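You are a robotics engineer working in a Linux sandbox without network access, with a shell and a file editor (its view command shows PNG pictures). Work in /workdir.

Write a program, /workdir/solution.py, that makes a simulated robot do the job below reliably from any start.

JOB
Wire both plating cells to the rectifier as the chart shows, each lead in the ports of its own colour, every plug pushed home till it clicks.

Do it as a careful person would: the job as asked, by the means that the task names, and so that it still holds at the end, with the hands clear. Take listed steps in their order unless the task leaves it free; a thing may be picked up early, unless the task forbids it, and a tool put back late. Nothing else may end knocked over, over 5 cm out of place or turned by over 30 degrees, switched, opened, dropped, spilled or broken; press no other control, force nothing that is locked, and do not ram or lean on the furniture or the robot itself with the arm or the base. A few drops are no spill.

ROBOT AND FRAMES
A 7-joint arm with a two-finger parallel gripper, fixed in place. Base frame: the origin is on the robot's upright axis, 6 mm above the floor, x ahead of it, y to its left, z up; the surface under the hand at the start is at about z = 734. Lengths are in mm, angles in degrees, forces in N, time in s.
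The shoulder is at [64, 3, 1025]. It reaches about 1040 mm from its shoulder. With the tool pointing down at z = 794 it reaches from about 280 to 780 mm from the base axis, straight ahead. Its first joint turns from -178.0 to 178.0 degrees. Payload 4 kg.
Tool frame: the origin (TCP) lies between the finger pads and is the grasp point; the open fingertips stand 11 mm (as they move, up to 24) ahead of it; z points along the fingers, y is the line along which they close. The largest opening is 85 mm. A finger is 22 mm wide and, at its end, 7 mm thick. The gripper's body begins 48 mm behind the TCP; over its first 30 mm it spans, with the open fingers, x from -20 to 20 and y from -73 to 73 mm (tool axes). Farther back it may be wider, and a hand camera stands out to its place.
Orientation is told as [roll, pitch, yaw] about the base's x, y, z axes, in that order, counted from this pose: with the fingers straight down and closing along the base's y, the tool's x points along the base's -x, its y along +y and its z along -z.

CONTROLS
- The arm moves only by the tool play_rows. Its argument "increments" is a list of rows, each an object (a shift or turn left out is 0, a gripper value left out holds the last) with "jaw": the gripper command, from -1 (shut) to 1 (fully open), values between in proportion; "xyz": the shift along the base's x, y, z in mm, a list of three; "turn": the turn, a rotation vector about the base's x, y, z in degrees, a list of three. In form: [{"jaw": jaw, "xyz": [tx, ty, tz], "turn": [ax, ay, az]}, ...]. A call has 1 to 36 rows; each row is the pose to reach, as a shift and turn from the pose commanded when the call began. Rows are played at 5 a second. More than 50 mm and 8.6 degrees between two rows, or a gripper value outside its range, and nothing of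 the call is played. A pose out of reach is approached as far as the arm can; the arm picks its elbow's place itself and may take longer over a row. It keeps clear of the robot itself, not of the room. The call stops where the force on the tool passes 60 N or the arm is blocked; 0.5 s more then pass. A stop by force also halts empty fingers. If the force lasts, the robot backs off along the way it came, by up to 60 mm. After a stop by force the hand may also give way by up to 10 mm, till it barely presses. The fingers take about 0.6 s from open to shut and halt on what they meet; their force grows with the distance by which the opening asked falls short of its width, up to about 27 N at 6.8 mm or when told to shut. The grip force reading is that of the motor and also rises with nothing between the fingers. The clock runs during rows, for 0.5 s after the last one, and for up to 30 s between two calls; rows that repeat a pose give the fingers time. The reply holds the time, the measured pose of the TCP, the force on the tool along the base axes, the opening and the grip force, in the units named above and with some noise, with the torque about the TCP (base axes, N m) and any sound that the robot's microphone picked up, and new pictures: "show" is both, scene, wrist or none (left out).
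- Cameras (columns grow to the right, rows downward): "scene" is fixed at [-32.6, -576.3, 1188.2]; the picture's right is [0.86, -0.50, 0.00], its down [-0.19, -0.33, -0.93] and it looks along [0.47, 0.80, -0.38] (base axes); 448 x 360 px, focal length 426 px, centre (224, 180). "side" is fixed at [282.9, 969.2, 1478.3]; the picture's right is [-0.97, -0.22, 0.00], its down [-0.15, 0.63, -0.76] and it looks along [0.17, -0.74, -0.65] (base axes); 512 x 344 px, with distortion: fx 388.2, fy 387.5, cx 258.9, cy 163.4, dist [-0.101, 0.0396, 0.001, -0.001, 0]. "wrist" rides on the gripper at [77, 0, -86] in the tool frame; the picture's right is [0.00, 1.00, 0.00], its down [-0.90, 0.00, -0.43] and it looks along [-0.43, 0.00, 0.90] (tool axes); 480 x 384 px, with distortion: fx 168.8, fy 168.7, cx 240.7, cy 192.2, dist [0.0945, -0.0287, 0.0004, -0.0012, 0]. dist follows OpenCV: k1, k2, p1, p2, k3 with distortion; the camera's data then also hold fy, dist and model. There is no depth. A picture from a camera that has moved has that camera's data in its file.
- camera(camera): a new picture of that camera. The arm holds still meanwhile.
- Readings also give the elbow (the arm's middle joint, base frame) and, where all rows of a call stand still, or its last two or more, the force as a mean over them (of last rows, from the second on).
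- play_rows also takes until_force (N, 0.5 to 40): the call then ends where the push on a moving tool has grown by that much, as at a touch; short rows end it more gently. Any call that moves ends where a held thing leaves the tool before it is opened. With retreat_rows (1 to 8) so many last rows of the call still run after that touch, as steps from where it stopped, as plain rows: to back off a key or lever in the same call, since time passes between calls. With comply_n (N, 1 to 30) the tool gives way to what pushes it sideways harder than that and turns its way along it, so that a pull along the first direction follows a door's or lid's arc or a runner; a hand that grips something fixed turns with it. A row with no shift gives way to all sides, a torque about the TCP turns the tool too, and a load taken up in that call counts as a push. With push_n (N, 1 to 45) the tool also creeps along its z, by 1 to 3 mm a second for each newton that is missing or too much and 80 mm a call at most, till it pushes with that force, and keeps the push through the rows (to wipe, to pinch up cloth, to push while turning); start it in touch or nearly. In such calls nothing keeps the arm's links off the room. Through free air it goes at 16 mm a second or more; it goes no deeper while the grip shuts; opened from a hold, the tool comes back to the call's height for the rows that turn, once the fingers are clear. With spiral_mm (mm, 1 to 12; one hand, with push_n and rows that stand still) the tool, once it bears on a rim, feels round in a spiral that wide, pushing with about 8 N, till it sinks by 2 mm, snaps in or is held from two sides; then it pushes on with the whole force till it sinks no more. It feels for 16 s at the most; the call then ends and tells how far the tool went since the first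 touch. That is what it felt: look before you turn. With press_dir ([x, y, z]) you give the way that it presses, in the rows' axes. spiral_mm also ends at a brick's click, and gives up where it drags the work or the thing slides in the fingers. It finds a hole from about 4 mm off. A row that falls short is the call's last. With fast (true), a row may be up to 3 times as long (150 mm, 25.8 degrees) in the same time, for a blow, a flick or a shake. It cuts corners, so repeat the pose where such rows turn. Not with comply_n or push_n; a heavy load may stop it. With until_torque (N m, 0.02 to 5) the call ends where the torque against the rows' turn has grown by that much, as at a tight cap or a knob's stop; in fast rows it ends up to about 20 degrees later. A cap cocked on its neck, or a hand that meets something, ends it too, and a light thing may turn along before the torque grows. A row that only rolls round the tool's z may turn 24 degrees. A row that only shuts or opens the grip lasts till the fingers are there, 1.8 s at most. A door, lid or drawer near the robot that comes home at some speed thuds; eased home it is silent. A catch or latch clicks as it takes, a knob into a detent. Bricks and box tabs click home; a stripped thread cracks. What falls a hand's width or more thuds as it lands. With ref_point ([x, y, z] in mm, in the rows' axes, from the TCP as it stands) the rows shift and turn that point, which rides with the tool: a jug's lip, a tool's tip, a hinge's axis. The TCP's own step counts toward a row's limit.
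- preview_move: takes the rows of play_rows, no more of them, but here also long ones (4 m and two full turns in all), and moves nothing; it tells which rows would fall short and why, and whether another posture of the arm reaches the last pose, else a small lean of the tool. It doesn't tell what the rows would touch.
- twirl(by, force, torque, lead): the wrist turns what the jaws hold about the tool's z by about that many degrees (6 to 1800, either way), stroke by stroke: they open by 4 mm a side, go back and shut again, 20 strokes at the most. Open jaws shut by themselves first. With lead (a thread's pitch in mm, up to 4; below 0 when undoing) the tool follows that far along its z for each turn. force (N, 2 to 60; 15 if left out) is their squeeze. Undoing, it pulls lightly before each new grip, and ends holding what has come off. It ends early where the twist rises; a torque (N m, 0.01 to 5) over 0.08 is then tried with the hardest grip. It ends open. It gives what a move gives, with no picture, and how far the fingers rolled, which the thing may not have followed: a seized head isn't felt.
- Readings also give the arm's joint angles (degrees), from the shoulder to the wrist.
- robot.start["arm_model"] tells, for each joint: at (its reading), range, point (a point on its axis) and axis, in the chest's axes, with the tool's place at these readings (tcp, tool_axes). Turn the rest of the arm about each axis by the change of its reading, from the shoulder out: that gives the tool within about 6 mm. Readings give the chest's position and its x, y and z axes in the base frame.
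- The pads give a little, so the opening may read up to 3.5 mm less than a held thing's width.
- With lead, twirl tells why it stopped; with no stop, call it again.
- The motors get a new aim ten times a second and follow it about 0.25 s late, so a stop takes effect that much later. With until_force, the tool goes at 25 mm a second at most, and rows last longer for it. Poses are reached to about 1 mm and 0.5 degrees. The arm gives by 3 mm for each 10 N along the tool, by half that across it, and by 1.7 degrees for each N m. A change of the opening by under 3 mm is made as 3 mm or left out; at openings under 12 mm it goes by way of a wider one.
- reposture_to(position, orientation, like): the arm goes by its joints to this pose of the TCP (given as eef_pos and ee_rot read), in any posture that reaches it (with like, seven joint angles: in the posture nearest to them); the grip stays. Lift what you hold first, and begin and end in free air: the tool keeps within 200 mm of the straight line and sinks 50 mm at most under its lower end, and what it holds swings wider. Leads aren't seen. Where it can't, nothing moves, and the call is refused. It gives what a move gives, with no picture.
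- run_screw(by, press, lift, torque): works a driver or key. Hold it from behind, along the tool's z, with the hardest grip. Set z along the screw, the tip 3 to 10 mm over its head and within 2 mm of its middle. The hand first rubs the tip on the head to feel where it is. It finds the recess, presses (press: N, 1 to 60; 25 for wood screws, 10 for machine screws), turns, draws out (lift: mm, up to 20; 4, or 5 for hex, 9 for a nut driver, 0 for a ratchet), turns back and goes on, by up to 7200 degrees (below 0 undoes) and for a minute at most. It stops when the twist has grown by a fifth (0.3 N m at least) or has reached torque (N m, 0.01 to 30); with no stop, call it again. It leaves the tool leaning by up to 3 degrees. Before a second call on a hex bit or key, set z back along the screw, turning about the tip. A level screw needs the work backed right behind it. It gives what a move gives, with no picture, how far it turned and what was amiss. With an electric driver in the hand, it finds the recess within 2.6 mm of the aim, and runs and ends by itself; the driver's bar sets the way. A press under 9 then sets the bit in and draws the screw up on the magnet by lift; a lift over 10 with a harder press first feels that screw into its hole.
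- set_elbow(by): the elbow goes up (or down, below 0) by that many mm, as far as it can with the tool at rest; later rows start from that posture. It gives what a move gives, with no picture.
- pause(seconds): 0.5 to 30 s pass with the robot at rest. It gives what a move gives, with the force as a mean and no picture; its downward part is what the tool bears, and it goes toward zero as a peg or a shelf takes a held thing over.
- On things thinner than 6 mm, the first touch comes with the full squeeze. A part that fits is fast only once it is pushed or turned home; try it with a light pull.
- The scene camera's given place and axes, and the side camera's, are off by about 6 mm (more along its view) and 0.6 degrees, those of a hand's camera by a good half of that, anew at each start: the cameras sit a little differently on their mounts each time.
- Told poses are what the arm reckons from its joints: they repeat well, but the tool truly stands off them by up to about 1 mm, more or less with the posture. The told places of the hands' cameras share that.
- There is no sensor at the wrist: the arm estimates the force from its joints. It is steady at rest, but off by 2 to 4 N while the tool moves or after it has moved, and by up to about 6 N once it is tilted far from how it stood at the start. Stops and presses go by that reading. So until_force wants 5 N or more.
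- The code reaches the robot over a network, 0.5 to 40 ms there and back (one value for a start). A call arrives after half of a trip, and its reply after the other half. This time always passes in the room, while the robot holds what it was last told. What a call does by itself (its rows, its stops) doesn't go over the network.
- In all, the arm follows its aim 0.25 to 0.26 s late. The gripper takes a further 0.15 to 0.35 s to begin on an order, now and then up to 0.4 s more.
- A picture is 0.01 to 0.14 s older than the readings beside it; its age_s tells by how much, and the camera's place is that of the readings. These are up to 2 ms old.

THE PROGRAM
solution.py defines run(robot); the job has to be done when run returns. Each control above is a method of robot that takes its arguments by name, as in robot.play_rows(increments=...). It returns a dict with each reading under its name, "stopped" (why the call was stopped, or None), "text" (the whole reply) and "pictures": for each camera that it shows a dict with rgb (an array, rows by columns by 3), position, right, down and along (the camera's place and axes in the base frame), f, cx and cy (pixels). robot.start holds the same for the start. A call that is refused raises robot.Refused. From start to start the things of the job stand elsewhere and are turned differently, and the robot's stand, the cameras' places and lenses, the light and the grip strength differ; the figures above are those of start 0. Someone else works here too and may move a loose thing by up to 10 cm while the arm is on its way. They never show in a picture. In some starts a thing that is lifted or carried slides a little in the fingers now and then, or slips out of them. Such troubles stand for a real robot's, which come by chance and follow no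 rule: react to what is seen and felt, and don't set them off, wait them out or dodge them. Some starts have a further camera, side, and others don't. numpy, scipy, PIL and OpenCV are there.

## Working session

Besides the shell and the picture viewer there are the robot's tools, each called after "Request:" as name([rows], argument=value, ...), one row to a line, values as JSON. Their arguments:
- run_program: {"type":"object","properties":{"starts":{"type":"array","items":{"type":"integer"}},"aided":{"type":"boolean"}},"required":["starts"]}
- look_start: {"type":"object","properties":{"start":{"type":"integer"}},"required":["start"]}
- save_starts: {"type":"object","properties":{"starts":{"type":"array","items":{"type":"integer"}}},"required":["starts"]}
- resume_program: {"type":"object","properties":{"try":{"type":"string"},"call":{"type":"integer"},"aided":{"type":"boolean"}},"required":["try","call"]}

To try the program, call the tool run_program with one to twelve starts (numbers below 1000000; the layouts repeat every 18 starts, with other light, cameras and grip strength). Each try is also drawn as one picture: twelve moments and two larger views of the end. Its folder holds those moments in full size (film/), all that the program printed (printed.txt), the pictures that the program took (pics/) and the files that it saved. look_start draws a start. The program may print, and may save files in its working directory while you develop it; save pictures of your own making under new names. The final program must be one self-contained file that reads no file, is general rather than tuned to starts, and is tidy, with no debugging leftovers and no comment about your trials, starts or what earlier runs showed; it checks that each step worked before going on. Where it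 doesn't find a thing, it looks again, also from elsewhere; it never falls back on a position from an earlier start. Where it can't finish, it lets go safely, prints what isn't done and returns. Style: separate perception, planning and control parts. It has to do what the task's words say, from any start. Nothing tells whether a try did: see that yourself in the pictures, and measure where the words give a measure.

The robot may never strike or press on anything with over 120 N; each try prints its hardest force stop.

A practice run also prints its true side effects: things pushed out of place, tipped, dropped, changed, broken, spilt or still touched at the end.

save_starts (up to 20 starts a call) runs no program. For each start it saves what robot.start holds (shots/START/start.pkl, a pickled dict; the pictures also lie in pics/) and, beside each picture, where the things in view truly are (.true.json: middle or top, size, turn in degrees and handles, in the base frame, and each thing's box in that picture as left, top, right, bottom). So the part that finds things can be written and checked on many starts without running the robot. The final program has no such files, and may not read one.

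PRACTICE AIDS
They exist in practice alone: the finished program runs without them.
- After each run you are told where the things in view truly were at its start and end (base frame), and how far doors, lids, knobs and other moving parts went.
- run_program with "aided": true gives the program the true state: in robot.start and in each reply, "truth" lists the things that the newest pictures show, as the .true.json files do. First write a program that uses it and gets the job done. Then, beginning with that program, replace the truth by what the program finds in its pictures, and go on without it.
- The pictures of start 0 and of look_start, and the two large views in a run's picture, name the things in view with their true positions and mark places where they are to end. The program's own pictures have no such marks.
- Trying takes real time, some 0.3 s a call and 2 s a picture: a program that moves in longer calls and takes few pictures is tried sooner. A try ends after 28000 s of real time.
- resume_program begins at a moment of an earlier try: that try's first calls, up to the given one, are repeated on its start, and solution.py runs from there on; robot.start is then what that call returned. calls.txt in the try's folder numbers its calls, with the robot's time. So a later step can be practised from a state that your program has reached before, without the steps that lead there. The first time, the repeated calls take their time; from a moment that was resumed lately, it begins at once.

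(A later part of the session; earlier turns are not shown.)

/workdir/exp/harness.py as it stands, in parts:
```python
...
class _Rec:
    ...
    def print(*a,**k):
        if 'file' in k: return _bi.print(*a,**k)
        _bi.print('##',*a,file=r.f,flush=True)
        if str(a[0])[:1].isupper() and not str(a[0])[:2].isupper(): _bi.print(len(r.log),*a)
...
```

View /workdir/v/a.png

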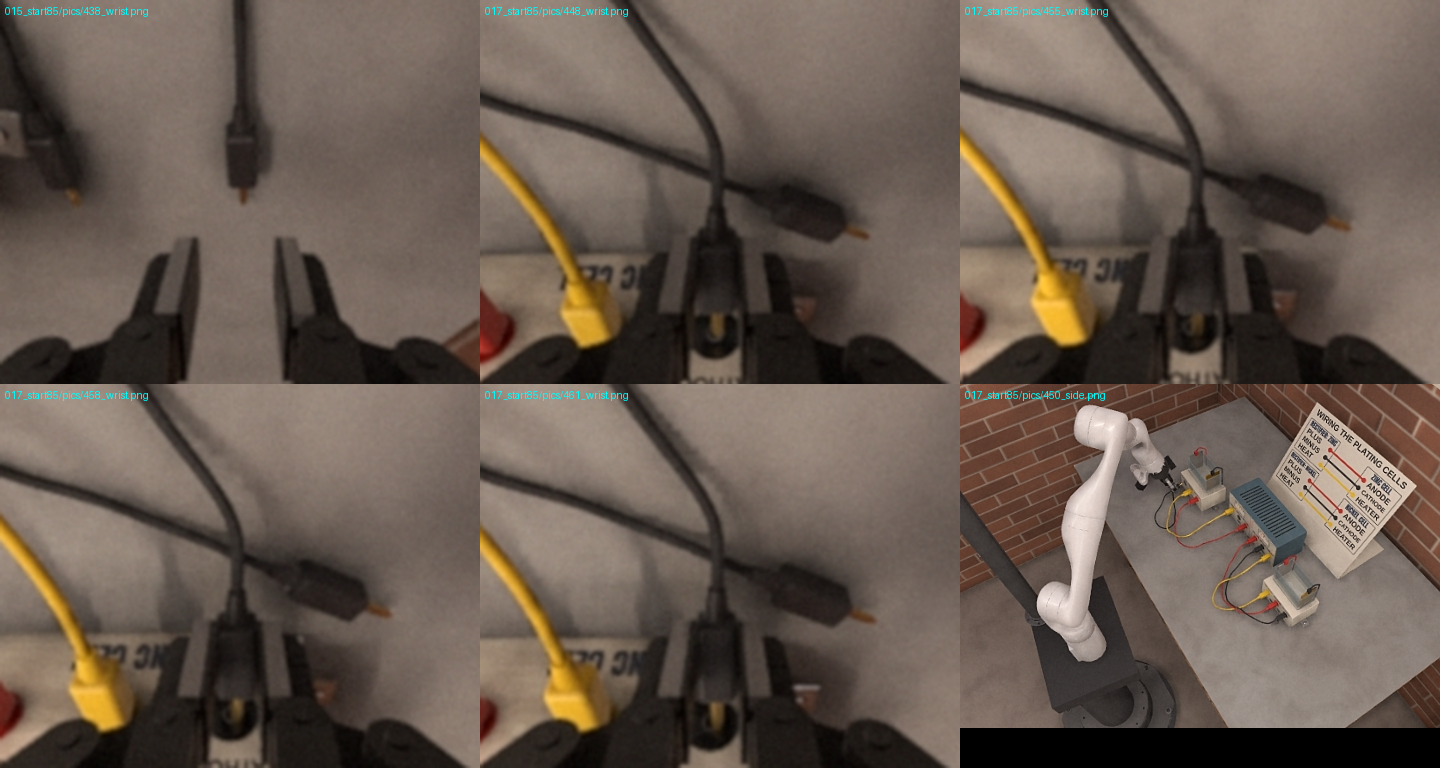

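```bash
cd /workdir && for d in runs/01[1-46]_*; do [ -f $d/trace.txt ] && python - $d <<'E'
import sys,re
d=sys.argv[1]; out=[]; cur=[]
for l in open(d+'/trace.txt'):
    if l.startswith('## STEP'): st=l[8:].strip(); cur=[]
    if l.startswith('## probe'):
        m=re.match(r'## probe \((.*?)\) \[(.*?)\]',l); cur.append((m.group(1),float(m.group(2).split()[0])))
    if l.startswith('## push'):
        if len(cur)>1 or 'False' in l or (cur and not 5<cur[0][1]<13): out.append('%s: n=%d first %.1f last %s %s'%(st,len(cur),cur[0][1] if cur else 99,cur[-1] if cur else '',l[8:].strip()))
        cur=[]
for o in out: print(d[5:],o)
E
done; cat runs/01[1-46]_*/trace.txt | grep -c "^## push"
```

```text
011_start15 0 y(-194,218,-17)>260 g20/-4/1: n=1 first 9.2 last ('0, 0', 9.2) [ 2.5  0.2 -0.8] [-1.4 -2.7 -0.3] False
011_start15 0 y(-194,218,-17)>260 g20/-4/1: n=0 first 99.0 last  [ 5.7 -0.6 -0.2] [-3.  -1.7  1.4] False
011_start15 0 y(-194,218,-17)>260 g20/-4/1: n=0 first 99.0 last  [ 6.  -0.6 -0.3] [-6.2 -2.7  1.3] False
011_start15 0 y(-194,218,-17)>260 g20/-4/1: n=0 first 99.0 last  [ 6.2 -0.7 -0.3] [-10.1  -2.6   2.2] False
011_start15 0 y(-194,218,-17)>260 g20/-4/1: n=0 first 99.0 last  [ 6.7 -0.5  0. ] [-13.6  -2.6   2.2] False
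011_start15 0 y(-194,218,-17)>260 g20/-4/1: n=0 first 99.0 last  [ 6.8 -0.6  0.1] [-17.7  -2.2   2.9] False
011_start15 1 r(-174,96,-2)>216L-230 g20/-4/1: n=1 first 9.2 last ('0, 0', 9.2) [ 0.7  0.1 -0.1] [-11.3  -3.9   0.3] False
011_start15 1 r(-174,96,-2)>216L-230 g20/-4/1: n=0 first 99.0 last  [1.6 0.  0. ] [-14.5  -3.2   2.1] False
011_start15 2 y(-215,141,-41)>110 g20/-4/1: n=1 first 7.2 last ('0, 0', 7.2) [ 1.7 -0.2  0.3] [-15.5  -3.5   2.1] False
011_start15 2 y(-215,141,-41)>110 g20/-4/1: n=0 first 99.0 last  [ 3.4 -0.1  0.3] [-17.9  -3.3   2.3] False
011_start15 3 y(-199,-28,8)>-110 g12/-4/1: n=1 first 8.6 last ('0, 0', 8.6) [ 0.9 -0.1  0. ] [-12.6  -1.2   4.8] False
011_start15 3 y(-199,-28,8)>-110 g12/-4/1: n=0 first 99.0 last  [ 1.6 -0.2  0.2] [-16.1   0.7   3.1] False
011_start15 3 y(-199,-28,8)>-110 g12/-4/1: n=0 first 99.0 last  [ 2.6 -0.   0.3] [-20.2  -0.5   3.3] False
012_start18 0 b(-118,-52,25)>-70L-310 g20/-4/1: n=1 first 9.6 last ('0, 0', 9.6) [2.  0.1 0.3] [-12.   -0.8   4.3] False
012_start18 1 r(-195,-319,17)>-30L-230 g20/-4/1: n=1 first 9.3 last ('0, 0', 9.3) [ 0.9 -0.1  0.3] [-12.5  -1.2   2.7] False
012_start18 1 r(-195,-319,17)>-30L-230 g20/-4/1: n=0 first 99.0 last  [ 2.  -0.1  0.5] [-16.5  -1.1   3.3] False
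012_start18 2 r(-205,-284,-89)>-259 g20/-4/1: n=1 first 8.2 last ('0, 0', 8.2) [1.1 0.1 0.1] [-16.6   1.    2.3] False
012_start18 2 r(-205,-284,-89)>-259 g20/-4/1: n=0 first 99.0 last  [ 1.7 -0.   0.2] [-21.4  -0.2   3.7] False
012_start18 4 y(-152,201,0)>110L-230 g20/-4/1: n=1 first 9.5 last ('0, 0', 9.5) [ 0.7 -0.1  0.2] [-12.7  -2.4   2.9] False
012_start18 4 y(-152,201,0)>110L-230 g20/-4/1: n=0 first 99.0 last  [1.5 0.1 0.6] [-15.8  -3.    3.9] False
012_start18 5 r(-105,136,23)>216 g20/-4/1: n=1 first 9.8 last ('0, 0', 9.8) [ 1.2 -0.3  0.2] [-9.8 -3.   2.4] False
012_start18 8 y(-162,282,65)>260 g20/-4/1: n=1 first 9.5 last ('0, 0', 9.5) [ 0.7 -0.   0. ] [-11.2  -3.6   0.3] False
012_start18 10 y(-193,-20,-16)>-215 g20/-4/1: n=1 first 9.5 last ('0, 0', 9.5) [0.5 0.2 0.1] [-12.5   0.1   2.7] False
012_start18 10 y(-193,-20,-16)>-215 g20/-4/1: n=0 first 99.0 last  [3.3 0.1 0. ] [-13.4  -0.2   3.3] False
012_start18 11 r(-70,62,5)>30 g20/-4/1: n=1 first 10.1 last ('0, 0', 10.1) [ 1.8  0.3 -0.2] [-10.   -1.1   2.3] False
012_start18 16 b(-244,257,33)>70 g20/-4/1: n=1 first 10.3 last ('0, 0', 10.3) [0.8 0.2 0.4] [-13.4  -2.2   2.8] False
012_start18 17 b(-265,286,102)>304 g20/-4/1: n=1 first 8.9 last ('0, 0', 8.9) [ 0.8 -0.1  0.1] [-12.3  -2.8   1.2] False
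012_start18 17 b(-265,286,102)>304 g20/-4/1: n=0 first 99.0 last  [ 1.3 -0.1  0.2] [-15.5  -3.7   1.9] False
012_start20 0 r(-56,-50,30)>30L-310D g20/-4/1: n=1 first 10.2 last ('0, 0', 10.2) [0.9 0.3 0. ] [-11.4  -0.9   2.7] False
012_start20 0 r(-56,-50,30)>30L-310D g20/-4/1: n=0 first 99.0 last  [1.8 0.1 0.3] [-15.4  -1.5   3.3] False
012_start20 0 r(-56,-50,30)>30L-310D g20/-4/1: n=0 first 99.0 last  [5.1 0.2 0.3] [-16.7  -1.    2.7] False
012_start20 1 b(-141,-247,5)>-304 g20/-4/1: n=1 first 10.2 last ('0, 0', 10.2) [ 1.6 -0.   0. ] [-13.8   0.1   3. ] False
012_start20 1 b(-141,-247,5)>-304 g20/-4/1: n=0 first 99.0 last  [3.9 0.  0. ] [-13.3  -0.    1.5] False
012_start20 2 y(-212,218,30)>260 g20/-4/1: n=1 first 9.4 last ('0, 0', 9.4) [ 0.7 -0.4  0.1] [-14.5  -3.9   3.5] False
012_start20 2 y(-212,218,30)>260 g20/-4/1: n=0 first 99.0 last  [ 1.6 -0.2  0.2] [-16.3  -4.    2.8] False
012_start20 3 y(-165,148,-17)>110 g20/-4/1: n=1 first 7.9 last ('0, 0', 7.9) [0.9 0.2 0.3] [-15.1  -2.2   3.7] False
012_start20 4 y(-147,-111,-6)>-216L-230 g20/-4/1: n=1 first 8.1 last ('0, 0', 8.1) [0.8 0.  0.2] [-18.6   1.3   3.8] False
012_start20 4 y(-147,-111,-6)>-216L-230 g20/-4/1: n=0 first 99.0 last  [1.6 0.2 0.4] [-23.9   0.6   6.1] False
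012_start20 5 b(-146,-166,18)>-70 g20/-4/1: n=1 first 10.4 last ('0, 0', 10.4) [1.  0.2 0.1] [-15.3  -0.6   2. ] False
012_start20 6 b(-194,286,-7)>70 g20/-4/1: n=1 first 9.4 last ('0, 0', 9.4) [1.  0.  0.3] [-15.2  -3.8   2.3] False
012_start20 7 b(-178,334,81)>304 g20/-4/1: n=1 first 8.3 last ('0, 0', 8.3) [ 0.5 -0.   0.2] [-15.8  -6.    3.1] False
012_start20 7 b(-178,334,81)>304 g20/-4/1: n=0 first 99.0 last  [ 1.  -0.1  0.3] [-19.   -5.2   2.2] False
012_start20 7 b(-178,334,81)>304 g20/-4/1: n=0 first 99.0 last  [ 2.  -0.6  0.3] [-22.1  -3.5   1.9] False
012_start22 0 y(-61,53,-4)>110L-310 g20/-4/1: n=1 first 8.1 last ('0, 0', 8.1) [ 0.7 -0.5  0. ] [-15.4  -3.    3.9] False
012_start22 0 y(-61,53,-4)>110L-310 g20/-4/1: n=0 first 99.0 last  [ 3.1 -0.2  0.2] [-16.   -3.4   1.8] False
012_start22 1 b(-298,190,-5)>70 g20/-4/1: n=1 first 7.7 last ('0, 0', 7.7) [ 0.6 -0.   0.4] [-17.6  -2.3   3.9] False
012_start22 2 b(-269,278,102)>304 g20/-4/1: n=1 first 10.1 last ('0, 0', 10.1) [ 0.7 -0.3  0.2] [-9.8 -4.3  2. ] False
012_start22 2 b(-269,278,102)>304 g20/-4/1: n=0 first 99.0 last  [ 1.3 -0.3  0.4] [-12.5  -4.5   2.7] False
012_start22 2 b(-269,278,102)>304 g20/-4/1: n=0 first 99.0 last  [ 1.9 -0.1  0.5] [-16.6  -4.5   1.6] False
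012_start22 2 b(-269,278,102)>304 g20/-4/1: n=0 first 99.0 last  [ 2.5 -0.3  0.5] [-19.5  -3.3   1.6] False
012_start22 3 b(-181,-232,-10)>-304 g20/-4/1: n=1 first 7.5 last ('0, 0', 7.5) [1.1 0.2 0.2] [-18.4   0.9   1.4] False
012_start22 4 r(-60,13,-8)>216 g20/-4/1: n=1 first 9.7 last ('0, 0', 9.7) [1.  0.1 0.4] [-13.4  -3.6   2. ] False
012_start22 5 y(-139,-64,3)>-216L-230 g20/-4/1: n=1 first 7.2 last ('0, 0', 7.2) [-0.  -0.2 -0.1] [-7.9  0.8  1.7] False
012_start22 5 y(-139,-64,3)>-216L-230 g20/-4/1: n=0 first 99.0 last  [ 0.1 -0.1  0.1] [-14.6  -0.2   3.7] False
012_start22 5 y(-139,-64,3)>-216L-230 g20/-4/1: n=0 first 99.0 last  [ 1.1 -0.2  0.3] [-18.    0.6   2.9] False
012_start22 9 r(-209,-306,10)>-30L-230 g20/-4/1: n=1 first 9.3 last ('0, 0', 9.3) [1.1 0.2 0.1] [-17.3  -2.5   2.4] False
012_start22 10 r(-219,-284,-83)>-260 g20/-4/1: n=1 first 8.9 last ('0, 0', 8.9) [0.9 0.3 0. ] [-18.9   0.9   4.7] False
012_start22 10 r(-219,-284,-83)>-260 g20/-4/1: n=0 first 99.0 last  [3.2 0.3 0.2] [-18.8   0.5   2.2] False
012_start22 11 y(-143,16,57)>-110D g12/-4/1: n=14 first -2.0 last ('0, -6', 3.8) [-0.1  0.  -0.3] [-7.5 -0.8 -0.1] False
012_start22 11 y(-143,16,57)>-110D g12/-4/1: n=0 first 99.0 last  [ 0.   0.  -0.1] [-16.3  -2.2   3.4] False
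012_start22 11 y(-143,16,57)>-110D g12/-4/1: n=0 first 99.0 last  [ 1.1 -0.1  0.4] [-18.8  -0.7   4. ] False
012_start22 11 y(-143,16,57)>-110D g12/-4/1: n=0 first 99.0 last  [1.5 0.1 0.6] [-24.6  -2.1   4.3] False
012_start22 11 y(-143,16,57)>-110D g12/-4/1: n=0 first 99.0 last  [ 1.7 -0.1  0.6] [-29.6  -2.3   3.6] False
012_start22 11 y(-143,16,57)>-110D g12/-4/1: n=0 first 99.0 last  [ 2.2 -0.1  0.7] [-35.4  -3.    3.6] False
012_start22 11 y(-143,16,57)>-110D g12/-4/1: n=0 first 99.0 last  [ 4.1 -0.   0.6] [-36.7  -1.5   4.9] False
012_start22 11 y(-143,16,57)>-110D g12/-4/1: n=0 first 99.0 last  [ 6.2 -0.3  0.6] [-37.8  -1.    1.5] False
012_start22 11 y(-143,16,57)>-110D g12/-4/1: n=0 first 99.0 last  [ 8.3 -0.3  0.6] [-37.3  -2.    2.6] False
012_start22 11 y(-143,16,57)>-110D g12/-4/1: n=0 first 99.0 last  [11.  -0.1  0.4] [-37.4  -1.9   0.8] False
012_start22 11 y(-143,16,57)>-110D g12/-4/1: n=0 first 99.0 last  [13.8 -0.3  0.7] [-37.2  -1.1   0.1] False
012_start22 11 y(-143,16,57)>-110D g12/-4/1: n=0 first 99.0 last  [16.4 -0.2  0.2] [-37.   -1.3   0.6] False
012_start22 11 y(-143,16,57)>-110D g12/-4/1: n=0 first 99.0 last  [19.4 -0.2  0.4] [-39.   -1.9   1.4] False
012_start22 11 y(-143,16,57)>-110D g12/-4/1: n=0 first 99.0 last  [ 1.7  0.3 -0.7] [-1.3  0.7  0.1] False
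012_start22 11 y(-143,16,57)>-110D g12/-4/1: n=0 first 99.0 last  [3.5 0.4 0.3] [-8.   0.1  2.3] False
012_start22 11 y(-143,16,57)>-110D g12/-4/1: n=0 first 99.0 last  [3.7 0.6 0.4] [-13.3  -0.2   3.1] False
012_start22 11 y(-143,16,57)>-110D g12/-4/1: n=0 first 99.0 last  [4.  0.6 0.5] [-18.2  -0.3   3.2] False
012_start22 11 y(-143,16,57)>-110D g12/-4/1: n=0 first 99.0 last  [4.3 0.9 1. ] [-23.5  -0.2   3. ] False
012_start22 11 y(-143,16,57)>-110D g12/-4/1: n=0 first 99.0 last  [4.5 1.  1.1] [-28.8  -0.9   4.3] False
012_start22 11 y(-143,16,57)>-110D g12/-4/1: n=0 first 99.0 last  [4.8 1.  1.3] [-33.6  -1.2   4.3] False
012_start23 0 b(-202,-150,2)>-303 g20/-4/1: n=1 first 9.1 last ('0, 0', 9.1) [ 1.6 -0.1  0. ] [-13.5   1.7   3. ] False
012_start23 0 b(-202,-150,2)>-303 g20/-4/1: n=0 first 99.0 last  [ 2.1 -0.2  0.2] [-17.    1.8   4.3] False
012_start23 1 y(-130,-92,-14)>-215 g20/-4/1: n=1 first 8.3 last ('0, 0', 8.3) [ 0.9 -0.2  0. ] [-15.7  -0.1   3. ] False
012_start23 1 y(-130,-92,-14)>-215 g20/-4/1: n=0 first 99.0 last  [ 2.1 -0.   0.6] [-20.4   0.2   3.6] False
012_start23 2 r(-136,102,-3)>215L-230 g20/-4/1: n=1 first 9.3 last ('0, 0', 9.3) [ 0.5 -0.2  0.2] [-10.9  -3.3   2.5] False
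012_start23 2 r(-136,102,-3)>215L-230 g20/-4/1: n=0 first 99.0 last  [ 1.5 -0.1  0.3] [-15.4  -2.8   3.5] False
012_start23 3 y(-143,147,-6)>259L-230 g20/-4/1: n=1 first 9.3 last ('0, 0', 9.3) [ 2.  -0.3  0.2] [-10.4  -1.5   2.2] False
012_start23 4 y(-104,-15,14)>-110 g20/-4/1: n=1 first 9.5 last ('0, 0', 9.5) [0.9 0.  0.3] [-14.7  -1.2   4.5] False
012_start23 5 b(-202,-78,63)>-70 g20/-4/1: n=1 first 10.2 last ('0, 0', 10.2) [ 0.8  0.1 -0.1] [-12.1  -1.8   3.1] False
012_start23 9 r(-152,62,-72)>30 g20/-4/1: n=1 first 9.6 last ('0, 0', 9.6) [ 0.7 -0.4  0. ] [-17.7  -2.2   3.2] False
012_start23 10 b(-188,316,28)>70 g20/-4/1: n=1 first 9.5 last ('0, 0', 9.5) [1.1 0.  0.3] [-16.1  -3.1   3.7] False
012_start23 11 b(-207,327,92)>303 g20/-4/1: n=1 first 10.4 last ('0, 0', 10.4) [2.8 0.  0. ] [-6.5 -3.   0.4] False
012_start23 13 r(-226,-307,-3)>-30L-310 g20/-4/1: n=1 first 10.1 last ('0, 0', 10.1) [ 1.3 -0.2  0.5] [-18.2  -3.6   1.5] False
012_start24 0 y(-187,221,2)>259 g20/-4/1: n=1 first 8.1 last ('0, 0', 8.1) [0.9 0.  0. ] [-16.8  -3.2   2.6] False
012_start24 0 y(-187,221,2)>259 g20/-4/1: n=0 first 99.0 last  [ 1.8 -0.1  0.2] [-20.1  -2.7   3.1] False
012_start24 1 y(-182,141,-21)>110 g20/-4/1: n=1 first 7.3 last ('0, 0', 7.3) [ 0.8 -0.2  0.2] [-17.4  -0.3   5.2] False
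012_start24 1 y(-182,141,-21)>110 g20/-4/1: n=0 first 99.0 last  [ 1.7 -0.1  0.6] [-20.7  -1.5   4.2] False
012_start24 1 y(-182,141,-21)>110 g20/-4/1: n=0 first 99.0 last  [4.4 0.1 0.8] [-20.1   0.3   2.5] False
012_start24 2 b(-185,-208,-33)>-303 g20/-4/1: n=1 first 10.0 last ('0, 0', 10.0) [1.7 0.  0. ] [-10.    1.7   2.8] False
012_start24 3 y(-72,-84,-7)>-215 g20/-4/1: n=1 first 8.3 last ('0, 0', 8.3) [1.  0.2 0.3] [-12.9   1.    1.7] False
012_start24 3 y(-72,-84,-7)>-215 g20/-4/1: n=0 first 99.0 last  [1.7 0.1 0.1] [-16.2   1.1   3.1] False
012_start24 5 b(-137,-145,21)>-70 g20/-4/1: n=1 first 8.8 last ('0, 0', 8.8) [1.1 0.1 0.2] [-14.5   1.9   3.1] False
012_start24 6 y(-64,-9,28)>-110 g20/-4/1: n=1 first 6.6 last ('0, 0', 6.6) [ 0.6 -0.2  0.4] [-17.2  -0.5   4.8] False
012_start24 6 y(-64,-9,28)>-110 g20/-4/1: n=0 first 99.0 last  [ 1.7 -0.2  0.8] [-19.7   1.5   4.9] False
012_start24 6 y(-64,-9,28)>-110 g20/-4/1: n=0 first 99.0 last  [2.5 0.  1.1] [-22.1  -0.    4.1] False
012_start24 7 r(-100,-444,-22)>-259L-310 g20/-4/1: n=1 first 6.3 last ('0, 0', 6.3) [-0.2  0.1 -0.1] [-4.6 -0.2 -1.2] False
012_start24 7 r(-100,-444,-22)>-259L-310 g20/-4/1: n=0 first 99.0 last  [-0.1  0.1 -0.1] [-10.9   1.    2.5] False
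012_start24 7 r(-100,-444,-22)>-259L-310 g20/-4/1: n=0 first 99.0 last  [0.3 0.1 0.2] [-14.6   0.7   2.3] False
012_start24 7 r(-100,-444,-22)>-259L-310 g20/-4/1: n=0 first 99.0 last  [ 0.6 -0.1  0.4] [-18.6   1.3   3.7] False
012_start24 7 r(-100,-444,-22)>-259L-310 g20/-4/1: n=0 first 99.0 last  [ 1.2 -0.1  0.7] [-20.4   0.8   3.8] False
012_start24 7 r(-100,-444,-22)>-259L-310 g20/-4/1: n=0 first 99.0 last  [2.6 0.  1.4] [-25.    0.8   4.5] False
012_start24 7 r(-100,-444,-22)>-259L-310 g20/-4/1: n=0 first 99.0 last  [3.6 0.1 1.6] [-26.    1.1   4.4] False
012_start24 7 r(-100,-444,-22)>-259L-310 g20/-4/1: n=0 first 99.0 last  [4.5 0.1 1.8] [-25.8   0.    4.2] False
012_start24 8 r(-148,22,-5)>215 g20/-4/1: n=1 first 8.9 last ('0, 0', 8.9) [0.7 0.4 0. ] [-14.    0.7   4.2] False
012_start24 8 r(-148,22,-5)>215 g20/-4/1: n=0 first 99.0 last  [1.6 0.4 0.5] [-17.3  -0.8   4.8] False
012_start24 9 r(-184,-23,-56)>30 g20/-4/1: n=1 first 8.6 last ('0, 0', 8.6) [1.2 0.2 0. ] [-15.6  -0.3   5.7] False
012_start24 9 r(-184,-23,-56)>30 g20/-4/1: n=0 first 99.0 last  [1.7 0.3 0.4] [-17.5  -1.1   4.5] False
012_start24 10 b(-168,282,11)>70 g20/-4/1: n=1 first 8.8 last ('0, 0', 8.8) [1.  0.  0.1] [-13.3  -0.9   4.2] False
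012_start24 10 b(-168,282,11)>70 g20/-4/1: n=0 first 99.0 last  [1.7 0.  0.3] [-16.4  -0.6   4.4] False
012_start24 10 b(-168,282,11)>70 g20/-4/1: n=0 first 99.0 last  [ 2.3 -0.3  0.6] [-19.4   0.3   3.6] False
012_start24 11 b(-180,331,80)>303 g20/-4/1: n=1 first 5.9 last ('0, 0', 5.9) [0.2 0.1 0.2] [-17.4  -3.    2.6] False
012_start24 11 b(-180,331,80)>303 g20/-4/1: n=0 first 99.0 last  [1.2 0.  0.6] [-19.3  -2.2   1.7] False
012_start24 11 b(-180,331,80)>303 g20/-4/1: n=0 first 99.0 last  [2.3 0.1 1. ] [-23.   -2.3   1.7] False
012_start24 13 r(-187,-343,-88)>-30 g20/-4/1: n=1 first 7.9 last ('0, 0', 7.9) [3.2 0.1 0.1] [-12.2  -0.1   4.7] False
012_start25 0 r(-130,77,-28)>30L-230 g20/-4/1: n=1 first 9.0 last ('0, 0', 9.0) [ 1.  -0.3  0.3] [-12.9  -0.4   3.3] False
012_start25 1 r(-136,140,30)>215 g20/-4/1: n=1 first 10.0 last ('0, 0', 10.0) [ 1.4 -0.1  0.2] [-9.8 -1.7  2.6] False
012_start25 1 r(-136,140,30)>215 g20/-4/1: n=0 first 99.0 last  [ 3.5 -0.4  0. ] [-10.1  -1.7   2.7] False
012_start25 2 b(-224,-162,34)>-70 g20/-4/1: n=1 first 10.1 last ('0, 0', 10.1) [ 2.2 -0.2  0.2] [-8.6  0.   2. ] False
012_start25 4 y(-214,223,5)>259L-230 g20/-4/1: n=1 first 10.5 last ('0, 0', 10.5) [ 1.  -0.1  0.3] [-9.7 -1.9  2.7] False
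012_start25 4 y(-214,223,5)>259L-230 g20/-4/1: n=0 first 99.0 last  [ 1.5 -0.1  0.3] [-12.7  -1.2   2.6] False
012_start25 6 y(-201,139,-33)>110 g20/-4/1: n=1 first 8.9 last ('0, 0', 8.9) [0.7 0.1 0. ] [-13.3  -1.4   2.2] False
012_start25 6 y(-201,139,-33)>110 g20/-4/1: n=0 first 99.0 last  [ 1.6 -0.2  0.2] [-16.   -1.8   3.2] False
012_start25 7 b(-189,273,-12)>70 g20/-4/1: n=1 first 8.7 last ('0, 0', 8.7) [0.9 0.  0.4] [-14.2  -1.8   1.9] False
012_start25 7 b(-189,273,-12)>70 g20/-4/1: n=0 first 99.0 last  [ 1.5 -0.3  0.3] [-17.9  -1.3   2.8] False
012_start25 7 b(-189,273,-12)>70 g20/-4/1: n=0 first 99.0 last  [ 2.4 -0.   0.6] [-21.7  -1.1   2.4] False
< truncated lines 134-837 >
...) [ 0.8 -0.2  0.2] [-7.3 -2.8  2.8] False
014_start63 2 r(-60,22,8)>215: n=0 first 99.0 last  [ 1.6 -0.2  0.2] [-10.1  -2.7   2.6] False
014_start63 3 r(-70,-38,-33)>30: n=1 first 7.6 last ('0, 0', 7.6) [ 1.  -0.1  0.3] [-17.   -3.3   2.7] False
014_start63 3 r(-70,-38,-33)>30: n=0 first 99.0 last  [ 1.5 -0.3  0.3] [-20.3  -2.9   3.2] False
014_start63 4 b(-169,-214,-13)>-304: n=1 first 8.1 last ('0, 0', 8.1) [0.8 0.2 0.5] [-14.2   1.6   2.7] False
014_start63 4 b(-169,-214,-13)>-304: n=0 first 99.0 last  [1.5 0.3 0.7] [-16.9   1.4   2. ] False
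014_start63 4 b(-169,-214,-13)>-304: n=0 first 99.0 last  [2.4 0.2 0.6] [-21.4   1.7   3.1] False
014_start63 5 b(-192,290,-18)>70: n=1 first 8.6 last ('0, 0', 8.6) [0.5 0.1 0.4] [-13.1  -1.4   3.2] False
014_start63 5 b(-192,290,-18)>70: n=0 first 99.0 last  [ 1.4 -0.   0.7] [-16.4  -1.    3.2] False
014_start63 5 b(-192,290,-18)>70: n=0 first 99.0 last  [2.2 0.1 0.8] [-20.5  -1.5   4.9] False
014_start63 6 b(-162,338,76)>303: n=1 first 9.0 last ('0, 0', 9.0) [1.2 0.1 0.2] [-10.5  -2.    2.8] False
014_start63 7 y(-195,-113,26)>-216 g10/-3/5: n=1 first 8.1 last ('0, 0', 8.1) [2.5 0.4 0.1] [-9.2 -1.8  1.5] False
014_start63 8 b(-142,-108,49)>-70: n=1 first 6.4 last ('0, 0', 6.4) [0.1 0.  0. ] [-19.2  -1.7   4.5] False
014_start63 8 b(-142,-108,49)>-70: n=0 first 99.0 last  [0.4 0.  0. ] [-23.9  -2.2   4.6] False
014_start63 8 b(-142,-108,49)>-70: n=0 first 99.0 last  [ 0.6 -0.  -0.1] [-26.8  -1.4   4.6] False
014_start63 8 b(-142,-108,49)>-70: n=0 first 99.0 last  [ 0.8 -0.  -0.2] [-32.2  -1.5   5.2] False
014_start63 8 b(-142,-108,49)>-70: n=0 first 99.0 last  [ 1.2 -0.  -0.3] [-35.5  -0.8   3.3] False
014_start63 8 b(-142,-108,49)>-70: n=0 first 99.0 last  [ 1.9 -0.1 -0.5] [-40.2  -1.6   4.2] False
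014_start63 8 b(-142,-108,49)>-70: n=0 first 99.0 last  [ 2.9 -0.2  0. ] [-1.7 -0.3  0.2] False
014_start63 8 b(-142,-108,49)>-70: n=0 first 99.0 last  [ 5.2 -0.3  0.1] [-3.2 -0.5  0.7] False
014_start63 8 b(-142,-108,49)>-70: n=0 first 99.0 last  [ 5.5 -0.3  0. ] [-7.6 -0.1  1.8] False
014_start63 8 b(-142,-108,49)>-70: n=0 first 99.0 last  [ 6.  -0.6 -0.1] [-12.5  -0.2   2.5] False
014_start63 8 b(-142,-108,49)>-70: n=0 first 99.0 last  [ 6.2 -0.7 -0.4] [-17.7   0.1   3.8] False
014_start63 8 b(-142,-108,49)>-70: n=0 first 99.0 last  [ 6.5 -0.6 -0.2] [-22.4   0.3   3. ] False
014_start63 8 b(-142,-108,49)>-70: n=0 first 99.0 last  [ 6.3 -0.5 -0.7] [-26.5  -0.5   4.3] False
014_start63 10 y(-261,30,81)>-110: n=1 first 9.2 last ('0, 0', 9.2) [ 0.6 -0.2  0.3] [-9.6 -0.4  2.6] False
014_start63 11 r(-131,-419,3)>-260L-230: n=1 first 8.3 last ('0, 0', 8.3) [ 0.8 -0.2  0.4] [-11.1   0.2   3.7] False
014_start63 11 r(-131,-419,3)>-260L-230: n=0 first 99.0 last  [ 2.9 -0.   0.4] [-12.    0.1   4.2] False
014_start63 12 r(-182,-322,-86)>-30: n=1 first 7.9 last ('0, 0', 7.9) [ 1.  -0.1  0.2] [-11.2  -1.2   3.9] False
014_start63 12 r(-182,-322,-86)>-30: n=0 first 99.0 last  [ 1.6 -0.3  0.3] [-15.3  -0.7   5.5] False
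014_start63 12 r(-182,-322,-86)>-30: n=0 first 99.0 last  [ 2.3 -0.1  0.6] [-18.4  -1.    4.2] False
014_start64 1 b(-192,-230,3)>-303: n=1 first 9.8 last ('0, 0', 9.8) [ 1.3 -0.1  0.2] [-13.8  -0.    2.8] False
014_start64 2 y(-133,-89,-37)>-215L-230: n=1 first 8.2 last ('0, 0', 8.2) [ 0.7 -0.1  0.1] [-15.6   0.8   4.6] False
014_start64 2 y(-133,-89,-37)>-215L-230: n=0 first 99.0 last  [ 1.4 -0.1  0.4] [-19.2   1.1   4.8] False
014_start64 2 y(-133,-89,-37)>-215L-230: n=0 first 99.0 last  [ 2.1 -0.3  0.6] [-23.3   0.9   4.8] False
014_start64 3 b(-191,-149,35)>-70: n=1 first 9.5 last ('0, 0', 9.5) [0.8 0.1 0.4] [-12.6   0.1   0.9] False
014_start64 4 y(-104,-39,25)>-110: n=1 first 9.3 last ('0, 0', 9.3) [0.8 0.2 0.4] [-13.3  -0.2   4.3] False
014_start64 5 r(-170,-350,-46)>-30L-230: n=1 first 9.9 last ('0, 0', 9.9) [ 2.5 -0.3  0.1] [-7.8 -0.8  2. ] False
014_start64 6 r(-221,-283,-88)>-259: n=1 first 9.9 last ('0, 0', 9.9) [1.5 0.3 0.1] [-11.    1.1   3.2] False
014_start64 7 r(-187,62,-36)>30: n=1 first 8.8 last ('0, 0', 8.8) [ 2.8 -0.2  0. ] [-10.1  -3.    2.8] False
014_start64 8 y(-174,176,-7)>110L-230: n=1 first 8.3 last ('0, 0', 8.3) [ 1.2 -0.   0. ] [-13.7  -3.2   0.5] False
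014_start64 9 r(-112,136,27)>216: n=1 first 9.7 last ('0, 0', 9.7) [0.8 0.3 0.3] [-9.3 -2.4  3.4] False
014_start64 9 r(-112,136,27)>216: n=0 first 99.0 last  [ 1.4 -0.1  0.6] [-11.5  -1.3   2.8] False
014_start64 9 r(-112,136,27)>216: n=0 first 99.0 last  [2.4 0.1 0.5] [-15.   -2.4   2.8] False
014_start64 10 y(-155,251,56)>260: n=1 first 8.9 last ('0, 0', 8.9) [ 1.4  0.1 -0.1] [-10.1  -1.9   1.7] False
014_start64 11 b(-149,313,16)>70: n=1 first 9.0 last ('0, 0', 9.0) [1.1 0.1 0.3] [-12.9  -2.8   4.8] False
014_start64 11 b(-149,313,16)>70: n=0 first 99.0 last  [1.6 0.  0.5] [-17.   -2.3   4.3] False
014_start64 11 b(-149,313,16)>70: n=0 first 99.0 last  [ 2.5 -0.1  0.5] [-20.1  -3.4   4.1] False
014_start64 11 b(-149,313,16)>70: n=0 first 99.0 last  [ 3.  -0.2  0.7] [-24.8  -2.3   3.8] False
014_start64 12 b(-176,334,84)>304: n=1 first 8.6 last ('0, 0', 8.6) [0.6 0.1 0.1] [-12.6  -3.    3.9] False
014_start64 12 b(-176,334,84)>304: n=0 first 99.0 last  [ 1.2 -0.   0.7] [-17.2  -3.3   3.5] False
014_start64 12 b(-176,334,84)>304: n=0 first 99.0 last  [ 1.5 -0.1  0.9] [-19.9  -2.9   2.9] False
014_start64 12 b(-176,334,84)>304: n=0 first 99.0 last  [2.3 0.1 0.9] [-24.3  -4.1   4.4] False
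014_start65 0 b(-235,-229,-23)>-304: n=1 first 9.1 last ('0, 0', 9.1) [ 0.7 -0.2  0.4] [-11.9   0.5   3.3] False
014_start65 2 y(-117,-64,6)>-216: n=1 first 8.1 last ('0, 0', 8.1) [ 1.2 -0.2 -0.2] [-18.6   0.3   4.9] False
014_start65 2 y(-117,-64,6)>-216: n=0 first 99.0 last  [ 1.7 -0.2  0.1] [-20.1   0.7   4. ] False
014_start65 3 b(-208,-115,67)>-70: n=1 first 9.1 last ('0, 0', 9.1) [ 1.3 -0.3 -0.1] [-15.3  -1.2   1.1] False
014_start65 4 y(-123,13,36)>-110: n=1 first 9.8 last ('0, 0', 9.8) [1.7 0.  0.1] [-14.8   1.3   3.4] False
014_start65 6 r(-217,-284,-84)>-260: n=1 first 9.3 last ('0, 0', 9.3) [1.2 0.3 0.4] [-16.7   2.    4.6] False
014_start65 8 r(-71,51,5)>30: n=1 first 9.8 last ('0, 0', 9.8) [1.6 0.1 0.2] [-15.4  -1.8   4. ] False
014_start65 10 y(-176,141,14)>259L-230: n=1 first 10.1 last ('0, 0', 10.1) [ 2.2 -0.1  0.2] [-9.5 -4.8  1.3] False
014_start65 11 b(-152,191,-13)>70: n=1 first 8.3 last ('0, 0', 8.3) [0.  0.2 0. ] [-7.5 -1.5  0.4] False
014_start65 11 b(-152,191,-13)>70: n=0 first 99.0 last  [0.1 0.3 0.1] [-13.1  -2.8   1.8] False
014_start65 11 b(-152,191,-13)>70: n=0 first 99.0 last  [0.5 0.2 0.4] [-18.8  -3.4   2.5] False
014_start65 12 r(-75,135,14)>215: n=1 first 9.6 last ('0, 0', 9.6) [ 0.9  0.3 -0.1] [-14.   -2.4   1.6] False
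014_start65 12 r(-75,135,14)>215: n=0 first 99.0 last  [2.  0.2 0.1] [-18.6  -3.7   2.7] False
014_start65 12 r(-75,135,14)>215: n=0 first 99.0 last  [4.6 0.3 0.5] [-17.6  -3.1   1.5] False
014_start65 13 y(-183,23,-67)>110: n=1 first 9.4 last ('0, 0', 9.4) [ 3.1 -0.2  0.3] [-11.7  -2.4   1.5] False
014_start66 0 r(-100,74,0)>30: n=1 first 9.2 last ('0, 0', 9.2) [ 0.5 -0.1  0.3] [-14.2  -0.3   2.9] False
014_start66 0 r(-100,74,0)>30: n=0 first 99.0 last  [ 1.5 -0.4  0.6] [-18.2  -0.7   3.7] False
014_start66 0 r(-100,74,0)>30: n=0 first 99.0 last  [ 2.3 -0.2  0.6] [-22.1  -1.5   4. ] False
014_start66 1 r(-102,154,17)>215: n=1 first 10.0 last ('0, 0', 10.0) [0.8 0.1 0.2] [-11.2  -3.1   3.2] False
014_start66 1 r(-102,154,17)>215: n=0 first 99.0 last  [ 1.9 -0.1  0.4] [-14.2  -2.2   2.9] False
014_start66 3 b(-133,-233,-5)>-303: n=1 first 10.5 last ('0, 0', 10.5) [ 1.3 -0.2  0.2] [-11.2   1.4   2.8] False
014_start66 3 b(-133,-233,-5)>-303: n=0 first 99.0 last  [ 3.7 -0.1  0.2] [-10.4  -0.5   2.7] False
014_start66 4 y(-83,-96,-19)>-215: n=1 first 6.5 last ('0, 0', 6.5) [ 0.2 -0.   0.2] [-19.5  -0.7   3.8] False
014_start66 4 y(-83,-96,-19)>-215: n=0 first 99.0 last  [ 2.9 -0.   0.9] [-19.2   1.2   3.1] False
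014_start66 5 b(-125,-155,15)>-70: n=1 first 10.6 last ('0, 0', 10.6) [2.6 0.3 0. ] [-7.4  1.   1.5] False
014_start66 6 y(-59,-27,22)>-110: n=1 first 9.3 last ('0, 0', 9.3) [ 0.9 -0.2  0. ] [-16.    0.7   3.6] False
014_start66 7 r(-162,-341,30)>-259L-230: n=1 first 9.2 last ('0, 0', 9.2) [0.6 0.  0.3] [-15.8   0.5   1.7] False
014_start66 7 r(-162,-341,30)>-259L-230: n=0 first 99.0 last  [1.5 0.  0.3] [-20.3   0.6   3.2] False
014_start66 9 r(-262,-210,56)>-30: n=1 first 10.7 last ('0, 0', 10.7) [ 0.7 -0.1  0.2] [-16.   -1.2   1. ] False
014_start66 10 y(-265,154,18)>259: n=1 first 9.4 last ('0, 0', 9.4) [ 0.7 -0.2  0.2] [-13.2  -3.4   1.9] False
014_start66 10 y(-265,154,18)>259: n=0 first 99.0 last  [ 1.8 -0.2  0.4] [-16.6  -2.4  -0.6] False
014_start66 13 b(-36,463,0)>303L-230: n=1 first 7.8 last ('0, 0', 7.8) [ 0.5 -0.4  0.2] [-14.5  -4.3   2.8] False
014_start66 13 b(-36,463,0)>303L-230: n=0 first 99.0 last  [ 1.3 -0.4  0.3] [-17.5  -3.6   1.9] False
014_start66 13 b(-36,463,0)>303L-230: n=0 first 99.0 last  [ 1.8 -0.5  0.4] [-20.4  -3.1   2.1] False
014_start66 16 b(-240,169,-26)>70D g28/-9/1: n=2 first -2.8 last ('0, 2', 2.3) [-0.2 -0.1 -0.2] [-6.5 -2.7  0.9] False
014_start66 16 b(-240,169,-26)>70D g28/-9/1: n=0 first 99.0 last  [-0.  -0.2  0. ] [-11.5  -2.4   2.4] False
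014_start66 16 b(-240,169,-26)>70D g28/-9/1: n=0 first 99.0 last  [ 0.1 -0.4  0.2] [-17.7  -3.2   4.6] False
014_start66 16 b(-240,169,-26)>70D g28/-9/1: n=0 first 99.0 last  [ 0.4 -0.7  0.6] [-22.2  -2.4   3.8] False
014_start66 16 b(-240,169,-26)>70D g28/-9/1: n=0 first 99.0 last  [ 0.6 -0.6  0.7] [-27.3  -2.9   3.7] False
014_start66 16 b(-240,169,-26)>70D g28/-9/1: n=0 first 99.0 last  [ 0.8 -0.7  0.7] [-31.7  -2.4   3.5] False
014_start66 16 b(-240,169,-26)>70D g28/-9/1: n=0 first 99.0 last  [ 2.2 -0.8  0.8] [-35.5  -1.6   3.3] False
014_start66 16 b(-240,169,-26)>70D g28/-9/1: n=0 first 99.0 last  [ 3.3 -0.7  0.7] [-37.8  -1.8   2.3] False
014_start66 16 b(-240,169,-26)>70D g28/-9/1: n=0 first 99.0 last  [ 6.2 -0.7  0.6] [-37.5   0.7   1.3] False
014_start66 16 b(-240,169,-26)>70D g28/-9/1: n=0 first 99.0 last  [ 8.9 -1.   0.9] [-37.7   1.3   0.8] False
014_start66 16 b(-240,169,-26)>70D g28/-9/1: n=0 first 99.0 last  [12.2 -0.7  0.9] [-37.6   0.2   0.3] False
014_start66 16 b(-240,169,-26)>70D g28/-9/1: n=0 first 99.0 last  [15.  -0.8  1.2] [-37.3  -0.5   1.1] False
014_start66 16 b(-240,169,-26)>70D g28/-9/1: n=0 first 99.0 last  [19.  -0.7  1.2] [-38.2   0.2   0.4] False
014_start66 16 b(-240,169,-26)>70D g28/-9/1: n=0 first 99.0 last  [ 1.8 -0.1 -0.1] [-2.9  0.  -0.6] False
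014_start66 16 b(-240,169,-26)>70D g28/-9/1: n=0 first 99.0 last  [ 4.5  0.2 -0.5] [-3.8 -0.4 -1.4] False
014_start66 16 b(-240,169,-26)>70D g28/-9/1: n=0 first 99.0 last  [ 6.   0.2 -0.9] [-7.6 -1.1 -1.7] False
014_start66 16 b(-240,169,-26)>70D g28/-9/1: n=0 first 99.0 last  [ 7.   0.6 -1.8] [-11.6  -0.6  -1.4] False
014_start67 0 y(-119,-43,1)>-216: n=1 first 8.4 last ('0, 0', 8.4) [ 0.8 -0.3  0.2] [-14.4   0.8   5.5] False
014_start67 0 y(-119,-43,1)>-216: n=0 first 99.0 last  [ 1.5 -0.3  0.7] [-17.6  -0.3   4.4] False
014_start67 0 y(-119,-43,1)>-216: n=0 first 99.0 last  [ 2.1 -0.   0.6] [-20.9   2.    5.3] False
014_start67 0 y(-119,-43,1)>-216: n=0 first 99.0 last  [2.3 0.  0.8] [-26.5   1.3   4.5] False
014_start67 2 r(-137,-287,-31)>-30: n=1 first 8.8 last ('0, 0', 8.8) [ 0.9 -0.2  0.4] [-13.8  -1.3   2.4] False
014_start67 2 r(-137,-287,-31)>-30: n=0 first 99.0 last  [ 1.5 -0.2  0.3] [-18.2  -1.    2.8] False
014_start67 3 r(-178,-307,-77)>-260: n=1 first 8.5 last ('0, 0', 8.5) [0.7 0.  0.2] [-15.7   2.1   3.1] False
014_start67 3 r(-178,-307,-77)>-260: n=0 first 99.0 last  [ 1.4 -0.1  0.3] [-20.    1.1   2.5] False
014_start67 3 r(-178,-307,-77)>-260: n=0 first 99.0 last  [ 2.  -0.1  0.4] [-22.2   2.    2.8] False
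014_start67 4 b(-93,-118,-11)>-70: n=1 first 10.0 last ('0, 0', 10.0) [ 2.9 -0.1  0.1] [-11.7   0.3   2.1] False
014_start67 5 b(-112,-182,-7)>-304 g28/-4/1: n=1 first 8.4 last ('0, 0', 8.4) [ 1. -0.  0.] [-16.8   3.3   6.6] False
014_start67 5 b(-112,-182,-7)>-304 g28/-4/1: n=0 first 99.0 last  [1.5 0.1 0.4] [-19.1   0.9   5.5] False
014_start67 6 y(-122,22,48)>-110: n=1 first 9.0 last ('0, 0', 9.0) [ 0.9 -0.3  0.3] [-13.9   0.4   5.2] False
014_start67 6 y(-122,22,48)>-110: n=0 first 99.0 last  [ 1.3 -0.3  0.7] [-16.4  -0.6   4.5] False
014_start67 7 y(-172,174,-11)>110: n=1 first 9.2 last ('0, 0', 9.2) [ 0.4 -0.   0.3] [-18.2  -0.9   6.2] False
014_start67 7 y(-172,174,-11)>110: n=0 first 99.0 last  [ 1.4 -0.1  0.3] [-20.9  -1.1   5.3] False
014_start67 10 r(-120,38,-44)>216: n=1 first 9.3 last ('0, 0', 9.3) [ 0.8 -0.4  0.5] [-14.6  -3.2   3.4] False
014_start67 10 r(-120,38,-44)>216: n=0 first 99.0 last  [ 1.3 -0.4  0.6] [-18.3  -3.5   2.8] False
014_start67 10 r(-120,38,-44)>216: n=0 first 99.0 last  [ 1.6 -0.6  0.7] [-23.2  -3.3   3.1] False
014_start67 12 b(-48,446,14)>304L-300: n=1 first 7.7 last ('0, 0', 7.7) [0.9 0.1 0.2] [-16.1  -3.8   3.9] False
014_start67 12 b(-48,446,14)>304L-300: n=0 first 99.0 last  [ 1.5 -0.3  0.5] [-19.9  -3.4   2.9] False
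014_start67 22 b(-262,327,88)>70: n=1 first 8.9 last ('0, 0', 8.9) [ 2.2 -0.1 -0.5] [-13.5  -2.    1.4] False
014_start70 0 b(-160,-193,-18)>-304L-230: n=1 first 9.2 last ('0, 0', 9.2) [0.5 0.  0.3] [-11.6   2.8   2.3] False
014_start70 0 b(-160,-193,-18)>-304L-230: n=0 first 99.0 last  [1.7 0.1 0.3] [-17.2   1.9   4.5] False
014_start70 1 y(-116,-71,30)>-216: n=1 first 9.0 last ('0, 0', 9.0) [0.6 0.1 0.2] [-12.3  -0.2   2.7] False
014_start70 1 y(-116,-71,30)>-216: n=0 first 99.0 last  [ 1.5 -0.   0.3] [-16.   -0.    4.7] False
014_start70 3 b(-116,-146,24)>-70: n=1 first 6.1 last ('0, 0', 6.1) [-0.1  0.1 -0.2] [-6.7  0.8 -0.2] False
014_start70 3 b(-116,-146,24)>-70: n=0 first 99.0 last  [ 0.1  0.  -0.2] [-13.4  -0.5   1.9] False
014_start70 3 b(-116,-146,24)>-70: n=0 first 99.0 last  [ 0.4  0.  -0.2] [-19.6  -0.3   3.8] False
014_start70 3 b(-116,-146,24)>-70: n=0 first 99.0 last  [ 3.3 -0.1 -1.9] [-19.2   0.2   0. ] False
014_start70 3 b(-116,-146,24)>-70: n=0 first 99.0 last  [ 4.9  0.1 -2.2] [-21.9  -0.3   1.4] False
014_start70 3 b(-116,-146,24)>-70: n=0 first 99.0 last  [ 5.6 -0.1 -2.3] [-24.9  -0.9   1.9] False
014_start70 7 y(-51,61,-18)>110: n=1 first 8.7 last ('0, 0', 8.7) [ 0.8 -0.   0.4] [-18.3  -2.3   3.5] False
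014_start70 8 r(-135,163,39)>30: n=1 first 10.2 last ('0, 0', 10.2) [ 0.8 -0.   0.1] [-15.1  -1.6   5.3] False
014_start70 10 r(-159,-347,13)>-30L-230: n=1 first 9.9 last ('0, 0', 9.9) [1.1 0.2 0.3] [-15.1  -2.4   4.1] False
014_start70 11 r(-200,-285,-88)>-260: n=1 first 9.1 last ('0, 0', 9.1) [2.  0.2 0.4] [-15.7   2.6   1.8] False
014_start70 12 b(-94,346,16)>70L-230 g36/-4/1: n=1 first 10.8 last ('0, 0', 10.8) [ 3.4 -0.3  0.2] [-9.9  1.8  1.5] False
014_start70 13 b(-183,320,79)>303: n=1 first 8.3 last ('0, 0', 8.3) [ 1.  -0.5  0.4] [-15.9  -4.5   1.9] False
016_start85 14 b(-210,293,-32)>70D: n=10 first -1.0 last ('0, -4', 7.3) [ 9.  -0.6  1.5] True
1414
```

```bash
cd /workdir && awk '/^## STEP 14/,0' runs/016_start85/trace.txt | cut -c1-170 | sed 's/ q \[[^]]*\]//' | head -16; for d in runs/01[346]_*; do echo -n "${d#runs/} "; grep -E " w 1[34]\.[0-9] " $d/trace.txt | awk '{for(i=1;i<=NF;i++) if($i=="w"){s+=$(i+2);n++}} END{printf "%.1f | ", s/n}'; done
```

```text
## STEP 14 b(-210,293,-32)>70D
480 893.8  [405.0, 424.7, 819.8] [-0.1, -20.0, -25.4] F [1.5, -1.2, -0.8] w 24.1 0.0  
481 camera
482 894.6  [405.6, 425.4, 804.8] [-0.1, -20.0, -25.4] F [1.2, -0.9, -1.1] w 24.1 0.1  
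483 897.0 {'until_force': 8.0} [405.0, 424.8, 760.0] [-0.1, -20.0, -25.4] F [1.1, -0.9, 0.1] w 24.1 0.0  
484 898.7  [405.1, 425.7, 760.0] [-0.2, -20.0, -25.4] F [0.9, -1.1, 0.2] w 14.1 34.6  
485 900.8 {'until_force': 12.0} [373.9, 440.1, 761.7] [-0.1, -20.0, -25.4] F [0.8, -0.4, 0.2] w 14.1 35.0  
486 908.7 {'until_force': 12.0} [460.9, 351.7, 814.6] [-0.1, -20.2, -12.8] F [0.9, -0.1, -0.2] w 14.1 34.8  
487 916.4 {'until_force': 12.0} [584.9, 226.8, 814.9] [0.0, -20.1, 5.1] F [0.3, -0.5, -0.8] w 14.1 34.2  
488 918.7 {'until_force': 12.0} [595.2, 216.3, 792.5] [-0.1, -20.1, 6.4] F [-0.5, -0.7, -0.7] w 14.1 34.5  
489 919.6  [601.4, 217.0, 793.2] [-0.1, -20.1, 6.4] F [-1.0, -0.6, -0.5] w 14.1 34.4  
490 920.3  [601.3, 216.8, 793.0] [-0.1, -20.1, 6.4] F [-1.0, -0.6, -0.7] w 14.1 34.3  
491 923.0 {'until_force': 17.0} [606.9, 217.3, 792.7] [-0.1, -20.1, 6.4] F [-1.2, -1.3, -0.5] w 14.1 34.3 stopped in row 11: the force
## probe (0, 0) [-1.   0.1 -0.2] [-1.3 -1.1 -0.5]
492 923.9  [603.2, 215.6, 794.5] [0.0, -20.1, 6.8] F [0.0, -1.1, 0.0] w 14.1 35.1  
493 924.6  [602.5, 216.6, 794.6] [-0.1, -20.1, 6.9] F [0.1, -1.2, -0.3] w 14.1 34.9  
013_start37 40.8 | 013_start38 41.7 | 013_start39 32.4 | 013_start40 31.8 | 013_start41 27.8 | 013_start42 26.8 | 013_start43 27.5 | 013_start49 33.6 | 013_start50 34.8 | 013_start51 32.1 | 013_start52 32.1 | 013_start53 30.2 | 014_start54 29.1 | 014_start55 41.8 | 014_start56 30.1 | 014_start58 31.3 | 014_start61 40.2 | 014_start62 29.1 | 014_start63 39.9 | 014_start64 34.8 | 014_start65 34.8 | 014_start66 34.3 | 014_start67 26.2 | 014_start70 25.8 | 016_start85 34.8 | 
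```

```bash
cd /workdir && python - <<'E' | head -30
import glob,re
tot=0
for d in sorted(glob.glob('runs/01[2346]_*')):
    steps=[]
    for l in open(d+'/trace.txt'):
        if l.startswith('## STEP'): steps.append([l[8:].strip(),[]])
        if l.startswith('## probe'):
            m=re.match(r'## probe \((.*?)\) \[(.*?)\]',l); steps[-1][1].append((m.group(1),float(m.group(2).split()[0])))
    for st,cur in steps:
        tot+=bool(cur)
        if len(cur)>1: print(d[5:],st,'n',len(cur),'first',cur[0][1],'last',cur[-1])
print(tot)
E
```

```text
012_start22 11 y(-143,16,57)>-110D g12/-4/1 n 14 first -2.0 last ('0, -6', 3.8)
012_start25 10 y(-147,-60,38)>-216L-230 g20/-4/1 n 10 first -3.8 last ('0, -4', 6.7)
012_start27 10 r(-131,-418,3)>-259L-310 g20/-4/1 n 3 first -1.6 last ('0, -2', 3.9)
012_start27 12 y(-101,-12,100)>-215 g20/-4/1 n 5 first -3.3 last ('-2, 1', 1.3)
013_start49 7 y(-241,312,88)>260 n 4 first 4.4 last ('0, 0', -1.4)
013_start49 17 y(-310,213,75)>260 n 4 first 3.4 last ('0, 0', -2.3)
013_start49 23 b(-190,-39,67)>-70 n 6 first -0.2 last ('0, 4', 4.5)
013_start53 16 b(-211,251,29)>70 n 2 first 0.2 last ('0, 2', 5.3)
014_start61 13 y(-149,-67,56)>-215 n 6 first -2.6 last ('0, 4', 2.2)
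014_start66 16 b(-240,169,-26)>70D g28/-9/1 n 2 first -2.8 last ('0, 2', 2.3)
016_start85 14 b(-210,293,-32)>70D n 10 first -1.0 last ('0, -4', 7.3)
432
```

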